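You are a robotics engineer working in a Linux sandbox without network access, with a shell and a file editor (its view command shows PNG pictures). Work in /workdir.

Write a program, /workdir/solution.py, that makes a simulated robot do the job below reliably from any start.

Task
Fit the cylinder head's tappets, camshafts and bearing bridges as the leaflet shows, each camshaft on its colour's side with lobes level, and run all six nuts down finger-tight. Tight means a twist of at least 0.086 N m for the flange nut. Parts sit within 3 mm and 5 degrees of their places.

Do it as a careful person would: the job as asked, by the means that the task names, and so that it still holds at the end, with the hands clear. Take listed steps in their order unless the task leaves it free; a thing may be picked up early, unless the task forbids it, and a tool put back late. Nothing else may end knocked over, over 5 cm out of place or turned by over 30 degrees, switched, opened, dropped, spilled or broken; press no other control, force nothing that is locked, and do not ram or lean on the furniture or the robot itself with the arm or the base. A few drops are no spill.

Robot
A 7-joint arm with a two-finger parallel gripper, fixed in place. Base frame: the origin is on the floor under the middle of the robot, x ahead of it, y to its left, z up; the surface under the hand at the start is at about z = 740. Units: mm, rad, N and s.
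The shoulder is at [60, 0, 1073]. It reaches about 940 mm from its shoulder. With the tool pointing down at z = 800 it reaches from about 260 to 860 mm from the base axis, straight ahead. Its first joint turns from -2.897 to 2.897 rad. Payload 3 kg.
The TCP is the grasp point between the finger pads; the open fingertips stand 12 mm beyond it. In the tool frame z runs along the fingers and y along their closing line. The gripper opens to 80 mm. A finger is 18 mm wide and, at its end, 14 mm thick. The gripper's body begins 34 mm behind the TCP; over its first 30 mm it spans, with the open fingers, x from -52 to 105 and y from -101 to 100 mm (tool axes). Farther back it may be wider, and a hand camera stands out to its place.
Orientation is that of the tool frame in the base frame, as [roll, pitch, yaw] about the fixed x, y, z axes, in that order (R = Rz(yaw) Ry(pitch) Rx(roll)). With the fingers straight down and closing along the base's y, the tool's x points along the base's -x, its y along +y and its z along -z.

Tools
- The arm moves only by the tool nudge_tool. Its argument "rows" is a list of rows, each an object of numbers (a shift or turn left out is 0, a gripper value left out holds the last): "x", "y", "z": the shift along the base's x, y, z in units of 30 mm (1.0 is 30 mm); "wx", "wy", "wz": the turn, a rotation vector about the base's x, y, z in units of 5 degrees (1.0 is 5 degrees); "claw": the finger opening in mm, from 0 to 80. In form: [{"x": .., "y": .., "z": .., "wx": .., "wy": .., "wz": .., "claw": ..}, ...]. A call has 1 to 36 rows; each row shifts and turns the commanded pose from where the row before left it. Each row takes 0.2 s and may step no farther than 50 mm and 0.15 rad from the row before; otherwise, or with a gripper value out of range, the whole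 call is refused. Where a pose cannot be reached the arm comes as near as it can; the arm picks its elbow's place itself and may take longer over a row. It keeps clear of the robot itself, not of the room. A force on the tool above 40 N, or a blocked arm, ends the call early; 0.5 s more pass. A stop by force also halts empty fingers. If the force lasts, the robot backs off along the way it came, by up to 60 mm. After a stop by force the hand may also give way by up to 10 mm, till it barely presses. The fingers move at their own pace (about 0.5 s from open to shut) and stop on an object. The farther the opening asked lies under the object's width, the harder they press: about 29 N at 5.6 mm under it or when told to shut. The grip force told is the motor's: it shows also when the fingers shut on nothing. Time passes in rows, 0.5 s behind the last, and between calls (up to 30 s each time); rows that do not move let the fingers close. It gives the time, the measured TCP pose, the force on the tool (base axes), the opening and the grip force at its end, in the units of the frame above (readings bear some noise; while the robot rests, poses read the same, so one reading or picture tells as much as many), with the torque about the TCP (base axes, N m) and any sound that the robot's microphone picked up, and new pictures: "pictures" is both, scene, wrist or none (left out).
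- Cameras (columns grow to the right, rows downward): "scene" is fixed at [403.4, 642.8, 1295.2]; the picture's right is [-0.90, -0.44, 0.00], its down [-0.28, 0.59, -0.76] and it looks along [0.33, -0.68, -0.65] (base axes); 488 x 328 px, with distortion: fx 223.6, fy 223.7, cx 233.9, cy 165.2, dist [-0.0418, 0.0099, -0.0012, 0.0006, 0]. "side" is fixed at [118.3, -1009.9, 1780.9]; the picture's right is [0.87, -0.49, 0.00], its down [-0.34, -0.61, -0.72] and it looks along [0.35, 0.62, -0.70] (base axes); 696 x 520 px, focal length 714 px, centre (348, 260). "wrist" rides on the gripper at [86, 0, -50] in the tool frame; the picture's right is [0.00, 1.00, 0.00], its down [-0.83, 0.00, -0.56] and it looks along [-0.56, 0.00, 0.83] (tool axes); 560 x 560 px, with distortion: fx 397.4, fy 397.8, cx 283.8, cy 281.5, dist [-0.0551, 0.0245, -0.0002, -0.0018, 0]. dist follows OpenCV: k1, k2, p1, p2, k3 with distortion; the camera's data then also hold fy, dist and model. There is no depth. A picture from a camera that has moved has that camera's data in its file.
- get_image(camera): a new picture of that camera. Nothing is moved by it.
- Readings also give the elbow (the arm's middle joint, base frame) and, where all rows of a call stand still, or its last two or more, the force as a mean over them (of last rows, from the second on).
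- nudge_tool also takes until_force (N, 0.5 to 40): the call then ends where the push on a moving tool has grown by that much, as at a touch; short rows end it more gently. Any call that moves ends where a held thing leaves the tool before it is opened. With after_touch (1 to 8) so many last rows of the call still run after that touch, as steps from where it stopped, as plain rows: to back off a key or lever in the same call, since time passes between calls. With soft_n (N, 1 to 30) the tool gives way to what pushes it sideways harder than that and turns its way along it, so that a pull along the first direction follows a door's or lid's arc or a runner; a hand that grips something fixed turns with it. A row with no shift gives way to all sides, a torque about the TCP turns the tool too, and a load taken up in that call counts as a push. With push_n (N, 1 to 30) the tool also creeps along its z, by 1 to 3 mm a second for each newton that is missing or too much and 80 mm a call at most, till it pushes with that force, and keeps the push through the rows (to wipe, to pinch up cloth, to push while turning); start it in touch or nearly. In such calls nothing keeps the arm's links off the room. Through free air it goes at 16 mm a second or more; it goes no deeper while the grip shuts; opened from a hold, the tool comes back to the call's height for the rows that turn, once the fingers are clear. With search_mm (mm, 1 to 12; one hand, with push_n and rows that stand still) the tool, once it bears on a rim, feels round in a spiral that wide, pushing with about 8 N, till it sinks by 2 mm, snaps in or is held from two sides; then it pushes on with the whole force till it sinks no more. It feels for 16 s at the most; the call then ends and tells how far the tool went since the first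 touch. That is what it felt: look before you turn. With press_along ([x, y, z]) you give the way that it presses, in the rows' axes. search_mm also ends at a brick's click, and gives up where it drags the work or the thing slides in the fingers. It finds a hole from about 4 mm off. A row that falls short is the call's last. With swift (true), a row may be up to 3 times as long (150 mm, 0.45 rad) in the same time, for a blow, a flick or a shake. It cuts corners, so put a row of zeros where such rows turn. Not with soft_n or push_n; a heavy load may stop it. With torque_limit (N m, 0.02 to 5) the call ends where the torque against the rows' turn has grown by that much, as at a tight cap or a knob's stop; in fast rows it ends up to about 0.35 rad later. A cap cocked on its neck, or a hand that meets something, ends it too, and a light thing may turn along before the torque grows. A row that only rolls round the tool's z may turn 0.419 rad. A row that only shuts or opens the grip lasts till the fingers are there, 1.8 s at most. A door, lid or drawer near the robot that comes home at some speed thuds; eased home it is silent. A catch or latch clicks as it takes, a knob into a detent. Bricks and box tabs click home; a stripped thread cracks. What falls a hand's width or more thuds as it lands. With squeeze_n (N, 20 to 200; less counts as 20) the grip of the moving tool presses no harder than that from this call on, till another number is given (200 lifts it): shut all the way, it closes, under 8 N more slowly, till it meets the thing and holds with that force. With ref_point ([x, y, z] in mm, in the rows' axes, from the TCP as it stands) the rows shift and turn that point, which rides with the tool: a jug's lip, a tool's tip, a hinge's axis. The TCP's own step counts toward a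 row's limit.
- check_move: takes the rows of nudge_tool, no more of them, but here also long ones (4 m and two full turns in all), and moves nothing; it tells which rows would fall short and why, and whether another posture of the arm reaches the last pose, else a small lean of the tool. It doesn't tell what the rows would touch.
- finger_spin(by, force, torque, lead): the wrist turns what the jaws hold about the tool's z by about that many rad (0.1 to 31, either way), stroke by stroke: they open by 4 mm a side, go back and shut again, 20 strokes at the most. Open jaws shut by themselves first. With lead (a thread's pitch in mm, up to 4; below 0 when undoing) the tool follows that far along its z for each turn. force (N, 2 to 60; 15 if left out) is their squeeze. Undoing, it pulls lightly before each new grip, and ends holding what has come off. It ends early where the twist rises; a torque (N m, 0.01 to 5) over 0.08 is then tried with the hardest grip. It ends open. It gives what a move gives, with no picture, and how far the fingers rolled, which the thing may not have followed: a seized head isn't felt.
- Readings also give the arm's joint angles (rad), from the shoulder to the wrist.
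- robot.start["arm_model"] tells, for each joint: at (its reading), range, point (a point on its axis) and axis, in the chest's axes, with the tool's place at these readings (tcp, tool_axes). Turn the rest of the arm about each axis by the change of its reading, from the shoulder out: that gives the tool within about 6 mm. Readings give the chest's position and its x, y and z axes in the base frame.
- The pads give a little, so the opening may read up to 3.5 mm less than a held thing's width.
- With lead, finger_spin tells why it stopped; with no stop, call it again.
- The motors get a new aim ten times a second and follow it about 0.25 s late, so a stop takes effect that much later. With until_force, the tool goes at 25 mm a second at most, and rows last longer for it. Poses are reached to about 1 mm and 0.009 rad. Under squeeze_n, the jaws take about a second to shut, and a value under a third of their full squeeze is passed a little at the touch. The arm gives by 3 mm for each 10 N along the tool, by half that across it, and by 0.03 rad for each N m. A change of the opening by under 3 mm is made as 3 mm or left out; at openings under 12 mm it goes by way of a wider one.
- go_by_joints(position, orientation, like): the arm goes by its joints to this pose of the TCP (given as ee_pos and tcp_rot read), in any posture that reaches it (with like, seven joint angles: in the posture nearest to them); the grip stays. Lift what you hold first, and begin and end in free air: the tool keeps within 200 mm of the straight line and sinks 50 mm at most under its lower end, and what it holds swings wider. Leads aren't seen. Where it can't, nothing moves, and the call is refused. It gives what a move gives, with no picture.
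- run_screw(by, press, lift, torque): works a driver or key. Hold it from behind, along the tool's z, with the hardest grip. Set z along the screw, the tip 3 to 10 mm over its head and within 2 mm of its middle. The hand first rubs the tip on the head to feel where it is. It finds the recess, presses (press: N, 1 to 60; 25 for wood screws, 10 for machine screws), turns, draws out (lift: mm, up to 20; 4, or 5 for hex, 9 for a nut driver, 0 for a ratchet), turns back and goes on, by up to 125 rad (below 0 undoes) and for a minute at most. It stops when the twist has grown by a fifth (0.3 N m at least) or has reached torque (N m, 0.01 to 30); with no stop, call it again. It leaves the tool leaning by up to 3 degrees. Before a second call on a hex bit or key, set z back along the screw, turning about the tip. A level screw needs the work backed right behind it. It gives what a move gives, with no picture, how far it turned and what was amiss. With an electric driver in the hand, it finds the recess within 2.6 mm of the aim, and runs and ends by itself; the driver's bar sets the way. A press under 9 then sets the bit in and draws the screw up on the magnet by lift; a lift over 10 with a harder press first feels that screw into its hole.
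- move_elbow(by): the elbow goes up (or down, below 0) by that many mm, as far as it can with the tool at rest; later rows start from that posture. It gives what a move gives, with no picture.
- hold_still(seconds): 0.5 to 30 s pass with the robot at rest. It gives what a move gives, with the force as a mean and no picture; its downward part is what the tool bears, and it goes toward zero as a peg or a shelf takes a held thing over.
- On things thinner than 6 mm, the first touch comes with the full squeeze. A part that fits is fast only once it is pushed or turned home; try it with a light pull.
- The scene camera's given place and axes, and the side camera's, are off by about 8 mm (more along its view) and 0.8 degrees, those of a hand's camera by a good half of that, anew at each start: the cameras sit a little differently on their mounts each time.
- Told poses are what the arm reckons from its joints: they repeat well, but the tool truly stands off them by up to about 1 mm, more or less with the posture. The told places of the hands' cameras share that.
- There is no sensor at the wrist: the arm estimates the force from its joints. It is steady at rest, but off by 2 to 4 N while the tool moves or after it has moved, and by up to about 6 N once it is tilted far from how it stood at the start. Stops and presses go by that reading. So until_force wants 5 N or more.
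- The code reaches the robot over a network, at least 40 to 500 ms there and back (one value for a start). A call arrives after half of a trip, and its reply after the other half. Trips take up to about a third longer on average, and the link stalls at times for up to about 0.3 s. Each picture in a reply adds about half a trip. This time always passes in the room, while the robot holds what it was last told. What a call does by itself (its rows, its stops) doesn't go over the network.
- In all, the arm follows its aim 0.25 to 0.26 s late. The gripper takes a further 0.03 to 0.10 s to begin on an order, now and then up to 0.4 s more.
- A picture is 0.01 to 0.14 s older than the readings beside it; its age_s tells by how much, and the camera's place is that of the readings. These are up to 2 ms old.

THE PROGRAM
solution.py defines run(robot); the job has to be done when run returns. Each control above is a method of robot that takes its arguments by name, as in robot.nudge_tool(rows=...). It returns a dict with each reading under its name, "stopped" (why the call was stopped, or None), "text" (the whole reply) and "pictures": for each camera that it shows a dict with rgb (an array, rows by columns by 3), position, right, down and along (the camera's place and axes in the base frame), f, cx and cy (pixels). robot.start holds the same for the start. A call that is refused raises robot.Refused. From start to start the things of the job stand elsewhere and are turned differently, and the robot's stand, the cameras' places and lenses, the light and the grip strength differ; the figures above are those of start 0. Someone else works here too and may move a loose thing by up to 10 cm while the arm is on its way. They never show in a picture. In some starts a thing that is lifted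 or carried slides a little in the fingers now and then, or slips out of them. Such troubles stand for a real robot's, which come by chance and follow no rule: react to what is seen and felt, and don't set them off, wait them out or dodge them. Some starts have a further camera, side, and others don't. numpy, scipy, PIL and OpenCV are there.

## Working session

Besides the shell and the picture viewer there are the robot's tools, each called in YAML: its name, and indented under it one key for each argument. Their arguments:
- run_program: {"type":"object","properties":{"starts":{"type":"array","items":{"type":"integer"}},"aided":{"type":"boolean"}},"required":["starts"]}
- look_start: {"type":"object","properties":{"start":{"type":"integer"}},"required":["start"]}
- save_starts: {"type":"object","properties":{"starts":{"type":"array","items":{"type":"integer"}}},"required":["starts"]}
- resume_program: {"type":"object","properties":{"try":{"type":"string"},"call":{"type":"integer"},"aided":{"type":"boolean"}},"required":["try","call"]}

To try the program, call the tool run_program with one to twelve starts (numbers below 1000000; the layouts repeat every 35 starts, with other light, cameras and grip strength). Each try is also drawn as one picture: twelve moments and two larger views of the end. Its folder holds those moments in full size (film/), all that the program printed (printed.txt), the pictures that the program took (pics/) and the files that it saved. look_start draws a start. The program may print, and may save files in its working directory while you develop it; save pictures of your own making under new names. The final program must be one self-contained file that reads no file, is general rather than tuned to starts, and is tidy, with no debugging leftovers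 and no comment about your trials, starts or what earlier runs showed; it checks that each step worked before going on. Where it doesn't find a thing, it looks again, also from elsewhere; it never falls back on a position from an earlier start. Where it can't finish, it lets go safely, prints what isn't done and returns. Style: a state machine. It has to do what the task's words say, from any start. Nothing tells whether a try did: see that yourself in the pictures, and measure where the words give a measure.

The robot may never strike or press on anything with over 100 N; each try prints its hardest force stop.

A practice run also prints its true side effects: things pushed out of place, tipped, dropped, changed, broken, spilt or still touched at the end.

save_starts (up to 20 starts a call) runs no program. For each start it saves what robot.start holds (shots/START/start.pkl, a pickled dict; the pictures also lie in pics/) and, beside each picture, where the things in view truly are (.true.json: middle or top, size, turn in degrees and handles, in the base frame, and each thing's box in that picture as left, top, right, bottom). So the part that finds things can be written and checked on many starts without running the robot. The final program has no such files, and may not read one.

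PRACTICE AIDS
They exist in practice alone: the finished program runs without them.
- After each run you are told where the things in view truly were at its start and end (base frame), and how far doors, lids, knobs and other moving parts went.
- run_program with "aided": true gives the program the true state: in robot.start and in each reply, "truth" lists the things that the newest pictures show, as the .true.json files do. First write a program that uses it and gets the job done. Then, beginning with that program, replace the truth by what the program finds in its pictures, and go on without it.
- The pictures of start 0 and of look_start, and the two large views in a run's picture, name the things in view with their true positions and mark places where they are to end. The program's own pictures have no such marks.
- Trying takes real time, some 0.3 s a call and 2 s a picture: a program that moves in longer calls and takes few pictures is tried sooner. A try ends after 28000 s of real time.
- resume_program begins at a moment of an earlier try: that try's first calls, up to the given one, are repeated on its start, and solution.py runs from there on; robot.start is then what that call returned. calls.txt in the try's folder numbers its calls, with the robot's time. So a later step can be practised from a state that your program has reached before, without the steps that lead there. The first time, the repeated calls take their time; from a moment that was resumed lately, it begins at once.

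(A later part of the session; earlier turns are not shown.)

run_program:
  starts: [355,358,363,369,373,377,380,381]

```text
start 355: the program ran to its end; ended at 1767 s after 604 calls; force stops 0; side effects: none; picture: runs/014_start355/film.png
truly, at the start (base frame, mm): blue inlet camshaft middle [706.0, 178.0, 781.0], turned -52.0 degrees; wide bucket tappet middle [160.0, 641.0, 753.0], turned -16.0 degrees; wide bucket tappet middle [478.0, 557.0, 753.0], turned -24.0 degrees; wide bucket tappet middle [414.0, 631.0, 753.0], turned -70.0 degrees; wide bucket tappet middle [396.0, 548.0, 753.0], turned -67.0 degrees; red exhaust camshaft middle [764.0, 224.0, 781.0], turned -52.0 degrees; narrow bucket tappet middle [294.0, 629.0, 753.0], turned -16.0 degrees; narrow bucket tappet middle [444.0, 497.0, 753.0], turned -49.0 degrees; narrow bucket tappet middle [216.0, 708.0, 753.0], turned -76.0 degrees; narrow bucket tappet middle [285.0, 550.0, 753.0], turned -51.0 degrees; bearing bridge middle [134.0, 541.0, 751.0], turned -41.0 degrees; bearing bridge middle [186.0, 490.0, 751.0], turned -33.0 degrees; bearing bridge middle [282.0, 424.0, 751.0], turned -70.0 degrees; flange nut middle [491.0, 170.0, 746.0], turned -65.0 degrees; flange nut middle [557.0, 168.0, 746.0], turned -11.0 degrees; flange nut middle [563.0, 92.0, 746.0], turned -8.0 degrees
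truly, at the end (base frame, mm): blue inlet camshaft middle [497.0, 373.0, 864.0], turned -45.0 degrees; wide bucket tappet middle [457.0, 413.0, 835.0], turned -122.0 degrees; wide bucket tappet middle [555.0, 315.0, 835.0], turned -23.0 degrees; wide bucket tappet middle [484.0, 386.0, 835.0], turned -84.0 degrees; wide bucket tappet middle [527.0, 342.0, 835.0], turned -97.0 degrees; red exhaust camshaft middle [441.0, 316.0, 864.0], turned -45.0 degrees; narrow bucket tappet middle [427.0, 329.0, 835.0], turned -62.0 degrees; narrow bucket tappet middle [471.0, 286.0, 835.0], turned 134.0 degrees; narrow bucket tappet middle [400.0, 356.0, 835.0], turned -30.0 degrees; narrow bucket tappet middle [498.0, 259.0, 835.0], turned -95.0 degrees; bearing bridge middle [477.0, 336.0, 875.0], turned 135.0 degrees; bearing bridge middle [549.0, 265.0, 875.0], turned -45.0 degrees; bearing bridge middle [407.0, 407.0, 875.0], turned -45.0 degrees; flange nut middle [597.0, 314.0, 892.0], turned -82.0 degrees; flange nut middle [499.0, 216.0, 892.0], turned -77.0 degrees; flange nut middle [455.0, 455.0, 892.0], turned 96.0 degrees
Not done: the blue camshaft at [ 0. 40.] mm from the middle of the head.

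start 358: the program ran to its end; ended at 1559 s after 475 calls; force stops 0; side effects: none; picture: runs/014_start358/film.png
truly, at the start (base frame, mm): blue inlet camshaft middle [677.0, 126.0, 781.0], turned -44.0 degrees; wide bucket tappet middle [171.0, 658.0, 753.0], turned -8.0 degrees; wide bucket tappet middle [409.0, 481.0, 753.0], turned -31.0 degrees; wide bucket tappet middle [344.0, 705.0, 753.0], turned -6.0 degrees; wide bucket tappet middle [443.0, 561.0, 753.0], turned -16.0 degrees; red exhaust camshaft middle [729.0, 179.0, 781.0], turned -44.0 degrees; narrow bucket tappet middle [337.0, 551.0, 753.0], turned -68.0 degrees; narrow bucket tappet middle [302.0, 488.0, 753.0], turned -24.0 degrees; narrow bucket tappet middle [224.0, 622.0, 753.0], turned -56.0 degrees; narrow bucket tappet middle [285.0, 600.0, 753.0], turned -45.0 degrees; bearing bridge middle [119.0, 512.0, 751.0], turned -70.0 degrees; bearing bridge middle [208.0, 492.0, 751.0], turned -49.0 degrees; bearing bridge middle [295.0, 381.0, 751.0], turned -41.0 degrees; flange nut middle [521.0, 189.0, 746.0], turned -46.0 degrees; flange nut middle [457.0, 76.0, 746.0], turned -35.0 degrees; flange nut middle [506.0, 30.0, 746.0], turned -28.0 degrees
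truly, at the end (base frame, mm): blue inlet camshaft middle [497.0, 372.0, 864.0], turned -45.0 degrees; wide bucket tappet middle [528.0, 342.0, 835.0], turned -52.0 degrees; wide bucket tappet middle [554.0, 315.0, 835.0], turned -29.0 degrees; wide bucket tappet middle [457.0, 413.0, 835.0], turned -96.0 degrees; wide bucket tappet middle [484.0, 386.0, 835.0], turned -33.0 degrees; red exhaust camshaft middle [441.0, 316.0, 864.0], turned -45.0 degrees; narrow bucket tappet middle [471.0, 286.0, 835.0], turned -92.0 degrees; narrow bucket tappet middle [427.0, 330.0, 835.0], turned -113.0 degrees; narrow bucket tappet middle [400.0, 356.0, 835.0], turned 80.0 degrees; narrow bucket tappet middle [498.0, 259.0, 835.0], turned -77.0 degrees; bearing bridge middle [478.0, 336.0, 875.0], turned 135.0 degrees; bearing bridge middle [548.0, 266.0, 875.0], turned -45.0 degrees; bearing bridge middle [407.0, 407.0, 875.0], turned -45.0 degrees; flange nut middle [499.0, 216.0, 892.0], turned -82.0 degrees; flange nut middle [429.0, 287.0, 892.0], turned -18.0 degrees; flange nut middle [358.0, 358.0, 892.0], turned 42.0 degrees

start 363: the program ran to its end; ended at 1639 s after 485 calls; force stops 0; side effects: none; picture: runs/014_start363/film.png
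truly, at the start (base frame, mm): blue inlet camshaft middle [633.0, -415.0, 781.0], turned -76.0 degrees; wide bucket tappet middle [498.0, 226.0, 753.0], turned -74.0 degrees; wide bucket tappet middle [552.0, 189.0, 753.0], turned -89.0 degrees; wide bucket tappet middle [739.0, 252.0, 753.0], turned -63.0 degrees; wide bucket tappet middle [757.0, -3.0, 753.0], turned -90.0 degrees; red exhaust camshaft middle [705.0, -397.0, 781.0], turned -76.0 degrees; narrow bucket tappet middle [600.0, 252.0, 753.0], turned -66.0 degrees; narrow bucket tappet middle [593.0, 49.0, 753.0], turned -115.0 degrees; narrow bucket tappet middle [644.0, 354.0, 753.0], turned -88.0 degrees; narrow bucket tappet middle [611.0, 105.0, 753.0], turned -83.0 degrees; bearing bridge middle [462.0, 289.0, 751.0], turned -92.0 degrees; bearing bridge middle [437.0, 66.0, 751.0], turned -94.0 degrees; bearing bridge middle [493.0, 128.0, 751.0], turned -101.0 degrees; flange nut middle [537.0, -249.0, 746.0], turned -71.0 degrees; flange nut middle [435.0, -289.0, 746.0], turned -68.0 degrees; flange nut middle [543.0, -354.0, 746.0], turned -66.0 degrees
truly, at the end (base frame, mm): blue inlet camshaft middle [615.0, -88.0, 864.0], turned -90.0 degrees; wide bucket tappet middle [615.0, -69.0, 835.0], turned -104.0 degrees; wide bucket tappet middle [615.0, -131.0, 835.0], turned -119.0 degrees; wide bucket tappet middle [615.0, -31.0, 835.0], turned -155.0 degrees; wide bucket tappet middle [615.0, -169.0, 835.0], turned 29.0 degrees; red exhaust camshaft middle [535.0, -88.0, 864.0], turned -90.0 degrees; narrow bucket tappet middle [535.0, -69.0, 835.0], turned -96.0 degrees; narrow bucket tappet middle [535.0, -169.0, 835.0], turned -117.0 degrees; narrow bucket tappet middle [535.0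, -31.0, 835.0], turned -132.0 degrees; narrow bucket tappet middle [535.0, -131.0, 835.0], turned -116.0 degrees; bearing bridge middle [575.0, -100.0, 875.0], turned 90.0 degrees; bearing bridge middle [575.0, -200.0, 875.0], turned -90.0 degrees; bearing bridge middle [575.0, 0.0, 875.0], turned -90.0 degrees; flange nut middle [644.0, 0.0, 892.0], turned -68.0 degrees; flange nut middle [644.0, -200.0, 892.0], turned -9.0 degrees; flange nut middle [506.0, -200.0, 892.0], turned -62.0 degrees

start 369: the program ran to its end; ended at 1308 s after 487 calls; force stops 0; side effects: none; picture: runs/014_start369/film.png
truly, at the start (base frame, mm): blue inlet camshaft middle [467.0, -38.0, 781.0], turned -80.0 degrees; wide bucket tappet middle [382.0, 665.0, 753.0], turned -80.0 degrees; wide bucket tappet middle [483.0, 509.0, 753.0], turned -94.0 degrees; wide bucket tappet middle [608.0, 515.0, 753.0], turned -69.0 degrees; wide bucket tappet middle [548.0, 447.0, 753.0], turned -122.0 degrees; red exhaust camshaft middle [540.0, -26.0, 781.0], turned -80.0 degrees; narrow bucket tappet middle [345.0, 467.0, 753.0], turned -94.0 degrees; narrow bucket tappet middle [398.0, 478.0, 753.0], turned -84.0 degrees; narrow bucket tappet middle [502.0, 702.0, 753.0], turned -64.0 degrees; narrow bucket tappet middle [513.0, 566.0, 753.0], turned -65.0 degrees; bearing bridge middle [334.0, 583.0, 751.0], turned -90.0 degrees; bearing bridge middle [334.0, 530.0, 751.0], turned -83.0 degrees; bearing bridge middle [392.0, 397.0, 751.0], turned -94.0 degrees; flange nut middle [289.0, 96.0, 746.0], turned -74.0 degrees; flange nut middle [297.0, 30.0, 746.0], turned -76.0 degrees; flange nut middle [295.0, -103.0, 746.0], turned -113.0 degrees
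truly, at the end (base frame, mm): blue inlet camshaft middle [465.0, 262.0, 864.0], turned -90.0 degrees; wide bucket tappet middle [465.0, 282.0, 835.0], turned -156.0 degrees; wide bucket tappet middle [465.0, 319.0, 835.0], turned -109.0 degrees; wide bucket tappet middle [465.0, 219.0, 835.0], turned -84.0 degrees; wide bucket tappet middle [465.0, 181.0, 835.0], turned -123.0 degrees; red exhaust camshaft middle [385.0, 262.0, 864.0], turned -90.0 degrees; narrow bucket tappet middle [385.0, 281.0, 835.0], turned 132.0 degrees; narrow bucket tappet middle [385.0, 219.0, 835.0], turned -129.0 degrees; narrow bucket tappet middle [385.0, 181.0, 835.0], turned 159.0 degrees; narrow bucket tappet middle [385.0, 319.0, 835.0], turned -79.0 degrees; bearing bridge middle [425.0, 250.0, 875.0], turned -90.0 degrees; bearing bridge middle [425.0, 150.0, 875.0], turned -90.0 degrees; bearing bridge middle [425.0, 350.0, 875.0], turned 90.0 degrees; flange nut middle [289.0, 96.0, 746.0], turned -74.0 degrees; flange nut middle [356.0, 350.0, 892.0], turned -2.0 degrees; flange nut middle [494.0, 250.0, 892.0], turned -7.0 degrees
Not done: the nut at [100. -69.] mm from the middle of the head.
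Not done: the nut at [100.  69.] mm from the middle of the head.

start 373: the program crashed; ended at 2043 s after 642 calls; force stops 0; side effects: none; picture: runs/014_start373/film.png
truly, at the start (base frame, mm): blue inlet camshaft middle [660.0, 530.0, 781.0], turned 12.0 degrees; wide bucket tappet middle [111.0, 643.0, 753.0], turned -16.0 degrees; wide bucket tappet middle [114.0, 513.0, 753.0], turned 7.0 degrees; wide bucket tappet middle [66.0, 585.0, 753.0], turned -12.0 degrees; wide bucket tappet middle [250.0, 520.0, 753.0], turned 13.0 degrees; red exhaust camshaft middle [644.0, 602.0, 781.0], turned 12.0 degrees; narrow bucket tappet middle [31.0, 507.0, 753.0], turned 7.0 degrees; narrow bucket tappet middle [213.0, 587.0, 753.0], turned 5.0 degrees; narrow bucket tappet middle [21.0, 688.0, 753.0], turned -26.0 degrees; narrow bucket tappet middle [198.0, 514.0, 753.0], turned 15.0 degrees; bearing bridge middle [43.0, 371.0, 751.0], turned 12.0 degrees; bearing bridge middle [112.0, 380.0, 751.0], turned 10.0 degrees; bearing bridge middle [241.0, 368.0, 751.0], turned 27.0 degrees; flange nut middle [547.0, 444.0, 746.0], turned 15.0 degrees; flange nut middle [708.0, 357.0, 746.0], turned 7.0 degrees; flange nut middle [657.0, 367.0, 746.0], turned -1.0 degrees
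truly, at the end (base frame, mm): blue inlet camshaft middle [389.0, 515.0, 864.0], turned 0.0 degrees; wide bucket tappet middle [369.0, 515.0, 835.0], turned -49.0 degrees; wide bucket tappet middle [431.0, 515.0, 835.0], turned -24.0 degrees; wide bucket tappet middle [331.0, 515.0, 835.0], turned -43.0 degrees; red exhaust camshaft middle [389.0, 435.0, 864.0], turned 0.0 degrees; narrow bucket tappet middle [431.0, 435.0, 835.0], turned -36.0 degrees; narrow bucket tappet middle [469.0, 435.0, 835.0], turned -9.0 degrees; narrow bucket tappet middle [331.0, 435.0, 835.0], turned -72.0 degrees; narrow bucket tappet middle [369.0, 435.0, 835.0], turned 0.0 degrees; bearing bridge middle [501.0, 475.0, 875.0], turned 0.0 degrees; bearing bridge middle [400.0, 475.0, 875.0], turned 0.0 degrees; bearing bridge middle [300.0, 475.0, 875.0], turned 0.0 degrees; flange nut middle [547.0, 444.0, 746.0], turned 15.0 degrees; flange nut middle [400.0, 406.0, 892.0], turned 29.0 degrees; flange nut middle [400.0, 544.0, 894.0], turned -177.0 degrees; flange nut middle [300.0, 544.0, 895.0], turned 84.0 degrees
  return _methods._mean(a, axis=axis, dtype=dtype,
  ret = ret.dtype.type(ret / rcount)
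Traceback (most recent call last):
  File "solution.py", line 1907, in run
    Job(robot).run()
    ~~~~~~~~~~~~~~^^
  File "solution.py", line 1488, in run
    state = getattr(self, state.name.lower())()
  File "solution.py", line 1843, in look_again
    self.leads += bench.strays(kind, views, spot, 220)
                  ~~~~~~~~~~~~^^^^^^^^^^^^^^^^^^^^^^^^
  File "solution.py", line 1238, in strays
    pose, quality = fit(kind.shape, pose, views, freedom, (6, 4, 3, 2, 2), covers)
                    ~~~^^^^^^^^^^^^^^^^^^^^^^^^^^^^^^^^^^^^^^^^^^^^^^^^^^^^^^^^^^^
  File "solution.py", line 429, in fit
    points, gradients, offsets, contrasts = (np.concatenate(column) for column in zip(
    ^^^^^^^^^^^^^^^^^^^^^^^^^^^^^^^^^^^^^
ValueError: not enough values to unpack (expected 4, got 0)

start 377: the program ran to its end; ended at 1963 s after 657 calls; force stops 0; side effects: none; picture: runs/014_start377/film.png
truly, at the start (base frame, mm): blue inlet camshaft middle [766.0, 132.0, 781.0], turned -56.0 degrees; wide bucket tappet middle [351.0, 441.0, 753.0], turned -49.0 degrees; wide bucket tappet middle [373.0, 378.0, 753.0], turned -43.0 degrees; wide bucket tappet middle [388.0, 475.0, 753.0], turned -43.0 degrees; wide bucket tappet middle [494.0, 499.0, 753.0], turned -75.0 degrees; red exhaust camshaft middle [827.0, 173.0, 781.0], turned -56.0 degrees; narrow bucket tappet middle [402.0, 589.0, 753.0], turned -42.0 degrees; narrow bucket tappet middle [428.0, 440.0, 753.0], turned -51.0 degrees; narrow bucket tappet middle [438.0, 694.0, 753.0], turned -46.0 degrees; narrow bucket tappet middle [461.0, 549.0, 753.0], turned -65.0 degrees; bearing bridge middle [224.0, 465.0, 751.0], turned -67.0 degrees; bearing bridge middle [259.0, 366.0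, 751.0], turned -48.0 degrees; bearing bridge middle [426.0, 341.0, 751.0], turned -47.0 degrees; flange nut middle [555.0, 55.0, 746.0], turned -74.0 degrees; flange nut middle [631.0, -25.0, 746.0], turned -43.0 degrees; flange nut middle [700.0, -97.0, 746.0], turned -41.0 degrees
truly, at the end (base frame, mm): blue inlet camshaft middle [568.0, 302.0, 864.0], turned -45.0 degrees; wide bucket tappet middle [598.0, 271.0, 835.0], turned 11.0 degrees; wide bucket tappet middle [554.0, 315.0, 835.0], turned 2.0 degrees; wide bucket tappet middle [625.0, 245.0, 835.0], turned -67.0 degrees; wide bucket tappet middle [528.0, 342.0, 835.0], turned -105.0 degrees; red exhaust camshaft middle [512.0, 244.0, 864.0], turned -45.0 degrees; narrow bucket tappet middle [498.0, 259.0, 835.0], turned -73.0 degrees; narrow bucket tappet middle [568.0, 188.0, 835.0], turned -82.0 degrees; narrow bucket tappet middle [542.0, 215.0, 835.0], turned 75.0 degrees; narrow bucket tappet middle [471.0, 285.0, 835.0], turned 86.0 degrees; bearing bridge middle [477.0, 336.0, 875.0], turned 135.0 degrees; bearing bridge middle [548.0, 266.0, 875.0], turned 135.0 degrees; bearing bridge middle [619.0, 194.0, 875.0], turned -45.0 degrees; flange nut middle [570.0, 146.0, 892.0], turned -77.0 degrees; flange nut middle [429.0, 287.0, 892.0], turned -17.0 degrees; flange nut middle [499.0, 216.0, 892.0], turned 42.0 degrees
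Not done: the red camshaft at [  0. -40.] mm from the middle of the head.

start 380: the program ran to its end; ended at 878 s after 450 calls; force stops 0; side effects: none; picture: runs/014_start380/film.png
truly, at the start (base frame, mm): blue inlet camshaft middle [804.0, -37.0, 781.0], turned -49.0 degrees; wide bucket tappet middle [235.0, 489.0, 753.0], turned -22.0 degrees; wide bucket tappet middle [485.0, 346.0, 753.0], turned -57.0 degrees; wide bucket tappet middle [540.0, 518.0, 753.0], turned -63.0 degrees; wide bucket tappet middle [399.0, 409.0, 753.0], turned -77.0 degrees; red exhaust camshaft middle [859.0, 11.0, 781.0], turned -49.0 degrees; narrow bucket tappet middle [284.0, 460.0, 753.0], turned -60.0 degrees; narrow bucket tappet middle [389.0, 344.0, 753.0], turned -34.0 degrees; narrow bucket tappet middle [506.0, 566.0, 753.0], turned -40.0 degrees; narrow bucket tappet middle [465.0, 493.0, 753.0], turned -33.0 degrees; bearing bridge middle [183.0, 380.0, 751.0], turned -67.0 degrees; bearing bridge middle [283.0, 325.0, 751.0], turned -39.0 degrees; bearing bridge middle [391.0, 237.0, 751.0], turned -19.0 degrees; flange nut middle [499.0, 5.0, 746.0], turned -61.0 degrees; flange nut middle [603.0, -103.0, 746.0], turned -79.0 degrees; flange nut middle [664.0, -85.0, 746.0], turned -58.0 degrees
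truly, at the end (base frame, mm): blue inlet camshaft middle [804.0, -37.0, 781.0], turned -49.0 degrees; wide bucket tappet middle [527.0, 272.0, 835.0], turned -82.0 degrees; wide bucket tappet middle [598.0, 201.0, 835.0], turned 127.0 degrees; wide bucket tappet middle [625.0, 174.0, 835.0], turned -69.0 degrees; wide bucket tappet middle [554.0, 245.0, 835.0], turned -92.0 degrees; red exhaust camshaft middle [859.0, 11.0, 781.0], turned -49.0 degrees; narrow bucket tappet middle [284.0, 460.0, 753.0], turned -60.0 degrees; narrow bucket tappet middle [389.0, 344.0, 753.0], turned -34.0 degrees; narrow bucket tappet middle [506.0, 566.0, 753.0], turned -40.0 degrees; narrow bucket tappet middle [465.0, 493.0, 753.0], turned -33.0 degrees; bearing bridge middle [183.0, 380.0, 751.0], turned -67.0 degrees; bearing bridge middle [283.0, 325.0, 751.0], turned -39.0 degrees; bearing bridge middle [391.0, 237.0, 751.0], turned -19.0 degrees; flange nut middle [499.0, 5.0, 746.0], turned -61.0 degrees; flange nut middle [603.0, -103.0, 746.0], turned -79.0 degrees; flange nut middle [664.0, -85.0, 746.0], turned -58.0 degrees
Not done: the blue tappet at [69. 40.] mm from the middle of the head.
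Not done: the red tappet at [-69. -40.] mm from the middle of the head.
Not done: the red tappet at [-31. -40.] mm from the middle of the head.
Not done: the red tappet at [ 31. -40.] mm from the middle of the head.
Not done: the red tappet at [ 69. -40.] mm from the middle of the head.
Not done: the blue camshaft at [ 0. 40.] mm from the middle of the head.
Not done: the red camshaft at [  0. -40.] mm from the middle of the head.
Not done: the bridge at [-100.    0.] mm from the middle of the head.
Not done: the bridge at [0. 0.] mm from the middle of the head.
Not done: the bridge at [100.   0.] mm from the middle of the head.
Not done: the nut at [  0. -69.] mm from the middle of the head.
Not done: the nut at [ 0. 69.] mm from the middle of the head.
Not done: the nut at [-100.  -69.] mm from the middle of the head.
Not done: the nut at [-100.   69.] mm from the middle of the head.
Not done: the nut at [100. -69.] mm from the middle of the head.
Not done: the nut at [100.  69.] mm from the middle of the head.

start 381: the program ran to its end; ended at 1650 s after 542 calls; force stops 1, the hardest at 51 N; side effects: none; picture: runs/014_start381/film.png
truly, at the start (base frame, mm): blue inlet camshaft middle [496.0, 29.0, 781.0], turned -95.0 degrees; wide bucket tappet middle [471.0, 758.0, 753.0], turned -96.0 degrees; wide bucket tappet middle [434.0, 610.0, 753.0], turned -104.0 degrees; wide bucket tappet middle [625.0, 624.0, 753.0], turned -95.0 degrees; wide bucket tappet middle [613.0, 534.0, 753.0], turned -70.0 degrees; red exhaust camshaft middle [570.0, 23.0, 781.0], turned -95.0 degrees; narrow bucket tappet middle [525.0, 564.0, 753.0], turned -77.0 degrees; narrow bucket tappet middle [480.0, 505.0, 753.0], turned -97.0 degrees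; narrow bucket tappet middle [527.0, 700.0, 753.0], turned -103.0 degrees; narrow bucket tappet middle [500.0, 644.0, 753.0], turned -61.0 degrees; bearing bridge middle [347.0, 752.0, 751.0], turned -79.0 degrees; bearing bridge middle [347.0, 685.0, 751.0], turned -83.0 degrees; bearing bridge middle [325.0, 493.0, 751.0], turned -69.0 degrees; flange nut middle [421.0, 128.0, 746.0], turned -71.0 degrees; flange nut middle [268.0, 105.0, 746.0], turned -63.0 degrees; flange nut middle [259.0, 22.0, 746.0], turned -102.0 degrees
truly, at the end (base frame, mm): blue inlet camshaft middle [465.0, 362.0, 864.0], turned -90.0 degrees; wide bucket tappet middle [465.0, 281.0, 835.0], turned 130.0 degrees; wide bucket tappet middle [465.0, 381.0, 835.0], turned 172.0 degrees; wide bucket tappet middle [465.0, 319.0, 835.0], turned -22.0 degrees; wide bucket tappet middle [465.0, 419.0, 835.0], turned -84.0 degrees; red exhaust camshaft middle [385.0, 362.0, 864.0], turned -90.0 degrees; narrow bucket tappet middle [385.0, 381.0, 835.0], turned -92.0 degrees; narrow bucket tappet middle [385.0, 281.0, 835.0], turned 146.0 degrees; narrow bucket tappet middle [385.0, 319.0, 835.0], turned -74.0 degrees; narrow bucket tappet middle [385.0, 419.0, 835.0], turned -68.0 degrees; bearing bridge middle [425.0, 450.0, 875.0], turned -90.0 degrees; bearing bridge middle [425.0, 250.0, 875.0], turned -90.0 degrees; bearing bridge middle [425.0, 350.0, 875.0], turned -90.0 degrees; flange nut middle [356.0, 350.0, 892.0], turned -3.0 degrees; flange nut middle [356.0, 250.0, 892.0], turned -2.0 degrees; flange nut middle [494.0, 250.0, 892.0], turned -69.0 degrees
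Not done: the red camshaft at [  0. -40.] mm from the middle of the head.
```

```bash
cd /workdir && cat ev && cat n && for s in 355 377 381 358 363; do echo "--- $s"; grep -E "inspect (blue|red|bridge|nut)" runs/014_start$s/notes.txt | cut -c1-110 | head -5; done
```

```text
#!/bin/bash
# ev run from to width: only the troubles
awk -v a=${2:-0} -v b=${3:-99999} '$1>=a && $1<=b' /workdir/runs/$1/notes.txt | grep -E "LOST|MISSED|leads|examined|aside|GIVEUP|== SEARCH|== PUT_BACK|limit|undo|no way" | sed 's/  */ /g; s/\[ /[/g; s/\. / /g; s/\.\]/]/g' | awk '/no way/{if(w++)next} !/no way/{w=0} {print}' | sed -E 's/(leads|examined)( [^|]*\|[^|]*)\|.*/\1\2/' | cut -c1-${4:-130}
#!/bin/bash
# n run from to : notes between robot times
awk -v a=${2:-0} -v b=${3:-99999} '$1>=a && $1<=b' /workdir/runs/$1/notes.txt | grep -v '==' | sed 's/the force on the tool changed.*/TOUCH/; s/  */ /g; s/\[ /[/g' | cut -c1-${4:-170}
--- 355
1764 inspect blue camshaft q0.76 [-1.2  0.1  0.4][-6.6 -0.2 -0.1]
1764 inspect red camshaft q0.73 [0.1 0.1 0.5][-1.8 -0.2  0.1]
1764 inspect bridge q0.94 [0.7 0.4 1.8][-0.   0.7  0.4]
1764 inspect bridge q0.79 [-0.   0.4  1.7][-0.2 -0.  -0.2]
1764 inspect bridge q0.83 [0.4 0.4 1.2][-0.1  0.  -0. ]
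--- 377
1960 inspect blue camshaft q0.55 [-0.3  0.1 -0.4][ 1.8  0.3 -0.1]
1960 inspect red camshaft q0.56 [ 1.   0.3 -0.3][-4.9  0.1  0.1]
1960 inspect bridge q0.73 [0.1 0.2 1.7][-0.1  1.6  0.2]
1960 inspect bridge q0.68 [-0.  -0.   1.4][-0.4  0.2 -0.2]
1960 inspect bridge q0.69 [0.1 0.4 0.6][-0.1 -0.2 -0. ]
--- 381
1646 inspect blue camshaft q0.62 [ 0.3 -0.1 -0.1][2.5 0.1 0. ]
1646 inspect red camshaft q0.56 [-0.6  0.  -0.3][-4.2  0.  -0. ]
1646 inspect bridge q0.69 [1.  0.2 2. ][0.1 1.8 0.1]
1646 inspect bridge q0.51 [0.7 0.1 2.1][ 0.2  0.4 -0. ]
1646 inspect bridge q0.60 [ 0.1 -0.2  0.5][ 0.  -0.3  0. ]
--- 358
1556 inspect blue camshaft q0.77 [ 0.1 -0.   0.2][ 1.6 -0.  -0. ]
1556 inspect red camshaft q0.72 [ 0.1  0.1 -0. ][-0.8  0.   0. ]
1556 inspect bridge q0.93 [-0.1  0.3  0.5][-0.1  1.5  0. ]
1556 inspect bridge q0.70 [0.2 0.3 0.5][ 0.2  0.2 -0.1]
1556 inspect bridge q0.82 [-0.1  0.3  0.4][ 0.  -0.2 -0. ]
--- 363
1635 inspect blue camshaft q0.64 [-0.6 -0.2 -0.8][ 1.8  0.1 -0. ]
1635 inspect red camshaft q0.63 [-0.3 -0.5 -0.9][-1.3  0.1 -0. ]
1635 inspect bridge q0.81 [-0.4  0.8 -1.2][0.  1.6 0.1]
1635 inspect bridge q0.71 [-0.1  0.8 -1.1][0.  0.1 0.1]
1635 inspect bridge q0.76 [ 0.7  0.9 -1.3][ 0.2 -0.5 -0.2]
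```

```bash
cd /workdir && for s in 355 358 363 369 373 377 381; do echo "--- $s"; grep -E " (spin|undo) " runs/014_start$s/notes.txt | cut -c1-150 | sed 's/  */ /g'; done | head -150
```

```text
--- 355
789 spin gap 4.23 [ 0.5 0.2 -4.2][ 1.1 fingers rolled: 17.244 strokes: 7
856 spin gap 0.43 [ 0.6 0.6 -0.4][ 0.6 fingers rolled: 18.5 strokes: 7
886 spin gap -0.37 [ 1. -0.2 0.4][ -0.1 fingers rolled: 1.937 strokes: 4 stopped: the twist at the wrist rose to the torque asked for
982 spin gap 3.59 [ 0.6 0.8 -3.6][ 0.9 fingers rolled: 21.293 strokes: 8
1056 spin gap 1.09 [ 0.8 0.3 -1.1][ -0.4 fingers rolled: 16.214 strokes: 8 stopped: the twist at the wrist rose to the torque asked for
1140 spin gap 4.09 [ 0.1 0.4 -4.1][ 0. fingers rolled: 18.85 strokes: 7
1215 spin gap -0.71 [-0.4 0.9 0.7][ 0.7 fingers rolled: 18.012 strokes: 8 stopped: the twist at the wrist rose to the torque asked for
1313 spin gap 3.83 [ 0.4 0.7 -3.8][ -0.3 fingers rolled: 21.118 strokes: 8
1386 spin gap 0.73 [ 0.5 0.7 -0.7][ -0.4 fingers rolled: 16.668 strokes: 8 stopped: the twist at the wrist rose to the torque asked for
1472 spin gap 3.76 [ 0.2 0.6 -3.8][ -0.5 fingers rolled: 18.151 strokes: 7
1540 spin gap -0.34 [0.1 0.7 0.3][ -0.1 fingers rolled: 18.85 strokes: 7
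1561 spin gap -0.84 [0.4 0.3 0.8][ 0. fingers rolled: 0.541 strokes: 2 stopped: the twist at the wrist rose to the torque asked for
1668 spin gap 4.73 [-0.1 0.5 -4.7][ 0. fingers rolled: 18.85 strokes: 7
1736 spin gap 2.13 [ 0.3 0.5 -2.1][ -0. fingers rolled: 18.85 strokes: 7
1756 spin gap 1.83 [ 0.3 0.6 -1.8][-0. fingers rolled: 0.035 strokes: 2 stopped: the twist at the wrist rose to the torque asked for
--- 358
608 spin gap 3.77 [-0.2 0.6 -3.8][-0.6 fingers rolled: 20.071 strokes: 7
684 spin gap -0.73 [-0.5 0.4 0.7][ -0.6 fingers rolled: 17.575 strokes: 8 stopped: the twist at the wrist rose to the torque asked for
778 spin gap 3.15 [-0.5 -0.4 -3.2][ 0. fingers rolled: 20.246 strokes: 7
854 spin gap 1.25 [-0.3 0.2 -1.3][ -0.4 fingers rolled: 17.558 strokes: 8 stopped: the twist at the wrist rose to the torque asked for
946 spin gap 2.19 [-0.3 -0.4 -2.2][ 0.3 fingers rolled: 20.944 strokes: 8
1019 spin gap -1.21 [-0.3 -0.2 1.2][ 0. fingers rolled: 16.668 strokes: 8 stopped: the twist at the wrist rose to the torque asked for
1105 spin gap 3.92 [-0.1 -0.7 -3.9][ 0. fingers rolled: 19.024 strokes: 7
1180 spin gap 0.82 [ 0.2 -0.6 -0.8][ 0.1 fingers rolled: 18.012 strokes: 8 stopped: the twist at the wrist rose to the torque asked for
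1263 spin gap 4.62 [ 0.2 -0.8 -4.6][ -0.9 fingers rolled: 18.326 strokes: 7
1333 spin gap 2.22 [ 0.6 -0.8 -2.2][ 0.2 fingers rolled: 19.199 strokes: 7
1353 spin gap 1.62 [-0.1 -0.6 -1.6][0.1 0 fingers rolled: 0.035 strokes: 2 stopped: the twist at the wrist rose to the torque asked for
1455 spin gap 3.05 [-0. -0.7 -3. ][ 1.2 fingers rolled: 18.326 strokes: 7
1523 spin gap 0.95 [-0.2 -0.5 -0.9][ 0.4 fingers rolled: 18.675 strokes: 7
1545 spin gap 0.85 [-0.4 -0.5 -0.8][ -0.2 fingers rolled: 0.733 strokes: 2 stopped: the twist at the wrist rose to the torque asked for
--- 363
527 spin gap 4.10 [-1.7 -0.2 -4.1][-0.5 fingers rolled: 20.246 strokes: 7
601 spin gap 1.30 [-2.2 0.6 -1.3][ -0.6 fingers rolled: 17.122 strokes: 8 stopped: the twist at the wrist rose to the torque asked for
681 spin gap 4.95 [-2. 0. -5.][ 0.5 - fingers rolled: 17.802 strokes: 7
751 spin gap 2.35 [-1.9 -0.4 -2.4][ 0.4 fingers rolled: 18.85 strokes: 7
773 spin gap 1.55 [-1.9 -0. -1.6][ -0.4 fingers rolled: 0.733 strokes: 2 stopped: the twist at the wrist rose to the torque asked for
858 spin gap 5.47 [-1.2 -1.2 -5.5][ 0. fingers rolled: 19.722 strokes: 7
933 spin gap 2.37 [-1.2 -1. -2.4][ 0.2 fingers rolled: 18.012 strokes: 8 stopped: the twist at the wrist rose to the torque asked for
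1013 spin gap 4.06 [-1.5 -0.2 -4.1][-0.2 fingers rolled: 17.279 strokes: 7
1082 spin gap 0.06 [-1.7 -0.2 -0.1][ 0.3 fingers rolled: 18.85 strokes: 7
1104 spin gap 0.16 [-1.4 -0.2 -0.2][ 0. fingers rolled: 1.518 strokes: 3 stopped: the twist at the wrist rose to the torque asked for
1186 spin gap 5.01 [-0.2 -0.6 -5. ][ 0. fingers rolled: 19.897 strokes: 7
1261 spin gap 2.71 [-0.2 -1.2 -2.7][ 0.6 fingers rolled: 17.558 strokes: 8 stopped: the twist at the wrist rose to the torque asked for
1363 spin gap 5.85 [-1.3 -1.2 -5.9][ 0. fingers rolled: 19.548 strokes: 7
1438 spin gap 4.15 [-1.5 -1.1 -4.2][ -0.7 fingers rolled: 17.994 strokes: 8 stopped: the twist at the wrist rose to the torque asked for
1509 undo gap 7.55 21.30 None
1627 spin gap 0.57 [-0. -0.4 -0.6][ -0. fingers rolled: 16.266 strokes: 7 stopped: the twist at the wrist rose to the torque asked for
--- 369
602 spin gap 4.91 [-0.7 -0.5 -4.9][ 0.3 fingers rolled: 19.373 strokes: 7
677 spin gap 2.21 [-0.5 -0.5 -2.2][ 0.1 fingers rolled: 18.099 strokes: 8 stopped: the twist at the wrist rose to the torque asked for
783 spin gap 3.33 [ 0.2 0.3 -3.3][ -0.3 fingers rolled: 18.5 strokes: 7
850 spin gap 1.23 [ 0.2 0.2 -1.2][ 0.7 fingers rolled: 18.85 strokes: 7
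871 spin gap 1.43 [ 0.3 0.1 -1.4][ 0.1 fingers rolled: 0.367 strokes: 2 stopped: the twist at the wrist rose to the torque asked for
988 spin gap 2.91 [-0.2 -0.6 -2.9][ 0.9 fingers rolled: 20.071 strokes: 7
1062 spin gap -0.79 [ 0.6 -1.2 0.8][ -0.1 fingers rolled: 17.575 strokes: 8 stopped: the twist at the wrist rose to the torque asked for
1174 spin gap 4.14 [ 1.1 -0. -4.1][ -0.8 fingers rolled: 18.326 strokes: 7
1242 spin gap 1.74 [ 0.3 0.4 -1.7][ 0.2 fingers rolled: 18.85 strokes: 7
1264 spin gap 2.24 [ 0.4 0.3 -2.2][ 0.1 fingers rolled: 0.559 strokes: 2 stopped: the twist at the wrist rose to the torque asked for
--- 373
562 spin gap 5.06 [ 0.5 -0.7 -5.1][ 0.9 fingers rolled: 20.769 strokes: 8
636 spin gap 2.36 [ 0.9 -0.6 -2.4][ 0.1 fingers rolled: 16.685 strokes: 8 stopped: the twist at the wrist rose to the torque asked for
719 spin gap 6.18 [ 1.6 0.2 -6.2][ 0. fingers rolled: 19.024 strokes: 7
794 spin gap 3.68 [ 0.2 0.2 -3.7][ 0.7 fingers rolled: 18.012 strokes: 8 stopped: the twist at the wrist rose to the torque asked for
866 undo gap 7.28 21.50 None
1023 spin gap 6.42 [-1.8 -1.6 -6.4][ -0. fingers rolled: 17.453 strokes: 9 stopped: the twist at the wrist rose to the torque asked for
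1093 undo gap 8.72 21.50 None
1252 spin gap 3.70 [-0.6 -0.8 -3.7][ 0.4 fingers rolled: 15.464 strokes: 8 stopped: the twist at the wrist rose to the torque asked for
1324 undo gap 6.90 21.50 None
1673 spin gap 4.23 [ 0.6 0.5 -4.2][ 0.6 fingers rolled: 21.468 strokes: 8
1746 spin gap 0.53 [ 0.2 0.5 -0.5][ 0. fingers rolled: 17.122 strokes: 8 stopped: the twist at the wrist rose to the torque asked for
1830 spin gap 5.70 [ 0.2 0.5 -5.7][ 1. fingers rolled: 18.326 strokes: 7
1897 spin gap 4.20 [ 0.4 0.3 -4.2][ 1.2 fingers rolled: 18.85 strokes: 7
1953 spin gap 3.90 [ 1. 0.1 -3.9][ -0.1 fingers rolled: 2.618 strokes: 7 stopped: the twist at the wrist rose to the torque asked for
2022 undo gap 6.30 21.50 None
--- 377
631 spin gap 1.42 [ 1. -0.5 -1.4][ 1.3 fingers rolled: 21.468 strokes: 8
704 spin gap -1.78 [ 0.3 -0. 1.8][ -0.4 fingers rolled: 16.214 strokes: 8 stopped: the twist at the wrist rose to the torque asked for
793 spin gap 4.25 [ 0.6 -0.8 -4.3][ 1. fingers rolled: 18.85 strokes: 7
861 spin gap 3.25 [ 0.8 -0.9 -3.3][ 0.4 fingers rolled: 18.675 strokes: 7
880 spin gap 3.05 [ 0.1 -1.2 -3.1][-0. fingers rolled: 0.209 strokes: 2 stopped: the twist at the wrist rose to the torque asked for
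948 undo gap 6.95 21.30 None
1139 spin gap -0.29 [-0.8 -1.1 0.3][ 0.2 fingers rolled: 15.446 strokes: 8 stopped: the twist at the wrist rose to the torque asked for
1234 spin gap 1.54 [ 0.6 0.2 -1.5][ -1. fingers rolled: 21.118 strokes: 8
1307 spin gap -1.46 [0.4 0. 1.5][ 0.2 - fingers rolled: 16.214 strokes: 8 stopped: the twist at the wrist rose to the torque asked for
1398 spin gap 3.05 [ 0.7 -0.3 -3. ][ -0.4 fingers rolled: 21.642 strokes: 8
1470 spin gap -0.35 [ 0.2 -0.3 0.4][-0.2 fingers rolled: 15.778 strokes: 8 stopped: the twist at the wrist rose to the torque asked for
1553 spin gap 3.95 [ 0.9 -1.1 -4. ][ -0. fingers rolled: 18.85 strokes: 7
1621 spin gap 1.15 [ 1.2 -1.4 -1.2][ -0. fingers rolled: 18.85 strokes: 7
1640 spin gap 0.65 [-0.3 -1.1 -0.7][-0.1 fingers rolled: 0.035 strokes: 2 stopped: the twist at the wrist rose to the torque asked for
1877 spin gap 2.00 [ 1.5 0.5 -2. ][ 0. fingers rolled: 19.199 strokes: 7
1951 spin gap -1.60 [1.2 0.1 1.6][ 1.1 - fingers rolled: 18.012 strokes: 8 stopped: the twist at the wrist rose to the torque asked for
--- 381
614 spin gap 2.15 [-0.4 -0.4 -2.1][ 0.4 fingers rolled: 20.246 strokes: 7
688 spin gap -2.35 [-0.6 -0.1 2.4][ -0.3 fingers rolled: 17.383 strokes: 8 stopped: the twist at the wrist rose to the torque asked for
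775 spin gap 2.26 [ 0.1 -0.4 -2.3][ 0.8 fingers rolled: 18.326 strokes: 7
843 spin gap -1.04 [-0.7 -0.6 1. ][ 0.3 fingers rolled: 18.85 strokes: 7
865 spin gap -1.24 [-0.3 -0.1 1.2][ -0.1 fingers rolled: 0.559 strokes: 2 stopped: the twist at the wrist rose to the torque asked for
982 spin gap 2.78 [ 0.2 0.6 -2.8][ 0. stops so far: 1, the hardest at 51 N fingers rolled: 20.071 strokes: 7
1057 spin gap -0.12 [0.2 0.3 0.1][ -0.3 stops so far: 1, the hardest at 51 N fingers rolled: 17.558 strokes: 8 stopped: the twist at the wrist rose
1167 spin gap 2.97 [ 0.1 -0.4 -3. ][ -0.9 stops so far: 1, the hardest at 51 N fingers rolled: 18.675 strokes: 7
1237 spin gap 0.67 [-0.5 -0.4 -0.7][ 0.2 stops so far: 1, the hardest at 51 N fingers rolled: 18.85 strokes: 7
1258 spin gap 1.07 [ 0.4 -0.4 -1.1][ 0.1 stops so far: 1, the hardest at 51 N fingers rolled: 0.209 strokes: 2 stopped: the twist at the wrist rose t
1365 spin gap 3.18 [-0.1 0.1 -3.2][ -0.1 stops so far: 1, the hardest at 51 N fingers rolled: 18.5 strokes: 7
1434 spin gap -1.72 [ 0.2 -0.1 1.7][ 0.3 stops so far: 1, the hardest at 51 N fingers rolled: 19.199 strokes: 7
1454 spin gap -1.72 [ 0.5 -0. 1.7][-0. stops so far: 1, the hardest at 51 N fingers rolled: 0.035 strokes: 2 stopped: the twist at the wrist rose 
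1563 spin gap 2.78 [-0.1 0.2 -2.8][ -0.7 stops so far: 1, the hardest at 51 N fingers rolled: 20.595 strokes: 8
1637 spin gap 1.08 [-0.2 -0. -1.1][ 0. stops so far: 1, the hardest at 51 N fingers rolled: 17.104 strokes: 8 stopped: the twist at the wrist rose 
```

```bash
cd /workdir && for s in 355 377 381 358 363 369 373; do echo "--- $s"; awk '/move (blue|red) camshaft/{p=1} /move bridge/{p=0} p' runs/014_start$s/notes.txt | grep -E "move|peek|held|insert|verify q" | grep -v '#' | sed 's/  */ /g; s/\[ /[/g' | cut -c1-110; grep -E "inspect (blue|red)" runs/014_start$s/notes.txt; done | head -75
```

```text
--- 355
417 move blue camshaft [285.1 49. -58.3] fit c0.6 [128.1 -0. 0. ] -> [0. 40. 24.] [-180. -0. -0.]
430 peek q0.80 [-0.6 0.3 -0.7][-0.7 0. 0.1]
439 held blue camshaft q0.81 [0.4 -0. 0.8][1.8 -16.5 0.2] w 21.80
444 held blue camshaft q0.87 [0.4 -0. 0.9][1.9 -17.4 0.2] w 21.80
446 held blue camshaft q0.85 [0.4 -0. 1. ][1.8 -17.6 0.2] w 21.80
448 held blue camshaft q0.82 [0.4 -0. 1. ][1.7 -17.7 0.2] w 21.80
452 insert gap 0.11 [-0.1 0.8 -0.1][-0.1 0. -0.1] [1.5, 0.3, -1.0]
456 verify q0.86 [0.2 -0.1 -0.1][-2. -0.1 -0. ]
456 move red camshaft [293.8 122.5 -58.3] fit c0.6 [128.1 -0. -0. ] -> [0. -40. 24.] [-180. -0. -0.]
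460 peek q0.75 [-0.8 0.2 -0.4][-0.8 -0. 0.1]
470 held red camshaft q0.64 [0.3 0. 0. ][3.7 -7.2 0.1] w 21.70
475 held red camshaft q0.86 [0.8 0.1 1.2][6.7 -15.2 0.8] w 21.80
477 held red camshaft q0.93 [1. 0.2 1.4][9.4 -22.4 1.6] w 21.80
479 held red camshaft q0.82 [1.7 0.3 2.2][13.3 -30.1 2.5] w 22.20
482 held red camshaft q0.79 [1.3 0.4 2.6][13.3 -30.5 3.5] w 21.80
488 insert gap 5.46 [3.6 2.5 -3.7][1. -0.5 0.4] [2.0, -2.9, -2.9]
501 STOP stopped in row 5: it sank and bears again, or is held from two sides; the commanded pose is now the m
501 search gap 1.36 [1.1 0.8 -0.8][3. -0.5 1.5] stopped in row 5: it sank and bears again, or is held from two
504 verify q0.88 [0.8 0.2 0.1][11.1 0. 0. ]
560 move red camshaft [0.9 -39.8 24.2] fit c3.0 [134.9 0.1 -10.4] -> [0. -40. 24.] [-180. -0. -0.]
593 peek q0.87 [-0.4 0. -0.1][0.1 -0. 0.1]
602 held red camshaft q0.74 [1.3 -0.2 0.3][-4.4 -18.6 -0.8] w 21.80
605 held red camshaft q0.91 [1.6 -0.2 0.7][-5.8 -24.6 -1.2] w 21.80
607 held red camshaft q0.92 [1.6 -0.3 0.7][-6.4 -26.6 -1.5] w 21.80
609 held red camshaft q0.90 [1.6 -0.3 0.7][-6.8 -26.6 -1.6] w 21.70
613 insert gap 0.31 [-0.6 0.5 -0.7][-0. -0.2 -0.1] [2.9, 3.3, -0.4]
617 verify q0.85 [0. 0.1 0.1][-0.6 0. 0. ]
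1764 inspect blue camshaft q0.76 [-1.2  0.1  0.4][-6.6 -0.2 -0.1]
1764 inspect red camshaft q0.73 [0.1 0.1 0.5][-1.8 -0.2  0.1]
--- 377
337 move blue camshaft [260.4 57.2 -58.3] fit c0.7 [123.9 -0. -0. ] -> [0. 40. 24.] [-180. -0. -0.]
346 peek q0.58 [-1. 1.2 -0.7][-0.6 0. 0.3]
354 held blue camshaft q0.56 [1.3 -0.2 1.4][1.1 -7.9 -0.3] w 21.60
360 held blue camshaft q0.73 [1.3 -0.2 1.6][3. -11.3 -0.1] w 21.60
362 held blue camshaft q0.71 [1.3 -0.2 1.7][3. -11.4 -0. ] w 21.60
366 insert gap -0.30 [0.5 0.3 0.4][-0. 0.1 -0. ] [0.8, 0.6, 0.3]
370 verify q0.70 [-0.2 -0. -0.1][-2.2 -0. 0.1]
370 move red camshaft [274.2 130. -58.3] fit c0.6 [124. -0. 0.] -> [0. -40. 24.] [-180. -0. -0.]
374 peek q0.55 [-1.4 0.7 -0.9][-0.2 0. 0.3]
383 held red camshaft q0.69 [1.7 -0.1 1.5][3.5 -11.6 0.1] w 21.60
389 held red camshaft q0.73 [1.7 -0.1 1.7][2.3 -12.8 -0.2] w 21.60
390 held red camshaft q0.69 [1.7 -0.1 1.7][2.4 -12.7 -0.2] w 21.60
395 insert gap 0.66 [1.6 0.3 -0.3][-0.1 0.4 -0.2] [-0.4, 0.9, -3.5]
398 verify q0.73 [0.6 0.1 0.3][-1.6 -0.1 0. ]
1960 inspect blue camshaft q0.55 [-0.3  0.1 -0.4][ 1.8  0.3 -0.1]
1960 inspect red camshaft q0.56 [ 1.   0.3 -0.3][-4.9  0.1  0.1]
--- 381
360 move blue camshaft [332.3 69.6 -58.3] fit c0.8 [84.8 -0. -0. ] -> [0. 40. 24.] [-180. -0. -0.]
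370 peek q0.57 [0.3 -0.2 -0.3][-1.5 0. 0.3]
380 held blue camshaft q0.67 [-0.4 0.3 1.4][3.9 -0.2 0.2] w 21.50
386 held blue camshaft q0.67 [-0.4 0.4 1.4][3.4 -0.8 0. ] w 21.50
388 held blue camshaft q0.62 [-0.4 0.4 1.4][3.6 -0.9 -0. ] w 21.50
393 insert gap -0.08 [0. -0.3 0.1][0.2 0.1 0.1] [-1.4, -0.1, -3.2]
396 verify q0.66 [-0.1 -0. -0.4][-1.1 0.1 0.1]
396 move red camshaft [338.7 143.1 -58.3] fit c0.7 [84.8 -0. -0. ] -> [0. -40. 24.] [-180. -0. -0.]
401 peek q0.58 [0.4 -0.1 -0.7][-1.3 -0. 0.2]
410 held red camshaft q0.66 [-0.6 0.5 -0.2][4.4 -0.4 0.1] w 21.50
416 held red camshaft q0.71 [-0.6 0.5 -0.2][3.1 -0.5 0. ] w 21.50
418 held red camshaft q0.68 [-0.6 0.5 -0.2][2.7 -0.6 0. ] w 21.50
422 insert gap -0.29 [-1.1 -0.2 0.3][-0.2 0.4 0.1] [-1.8, 1.3, -1.3]
426 verify q0.66 [-1. -0. -0.3][-1.7 -0. 0. ]
1646 inspect blue camshaft q0.62 [ 0.3 -0.1 -0.1][2.5 0.1 0. ]
1646 inspect red camshaft q0.56 [-0.6  0.  -0.3][-4.2  0.  -0. ]
--- 358
354 move blue camshaft [300.8 -6.4 -58.3] fit c0.6 [135.6 -0. -0. ] -> [0. 40. 24.] [-180. -0. -0.]
358 peek q0.80 [0.1 -0.6 -0. ][-1. 0. 0.]
367 held blue camshaft q0.77 [0.8 0.2 -0.5][3. -0.2 0. ] w 21.40
373 held blue camshaft q0.79 [0.9 0.2 -0.5][2.8 -0.1 0.1] w 21.40
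375 held blue camshaft q0.79 [0.9 0.1 -0.5][2.7 -0.2 0.1] w 21.40
379 insert gap -0.07 [0.1 -1.1 0. ][-0.1 0.1 0. ] [0.9, -1.2, -1.2]
383 verify q0.77 [0.1 -0.1 0.1][-1.6 -0.1 0. ]
383 move red camshaft [300.1 67.6 -58.3] fit c0.6 [135.5 -0. 0. ] -> [0. -40. 24.] [-180. -0. -0.]
387 peek q0.73 [0. -0.7 0.1][-1.5 -0. 0.1]
396 held red camshaft q0.85 [0.4 0.2 0.5][2.2 0.1 -0.1] w 21.40
```

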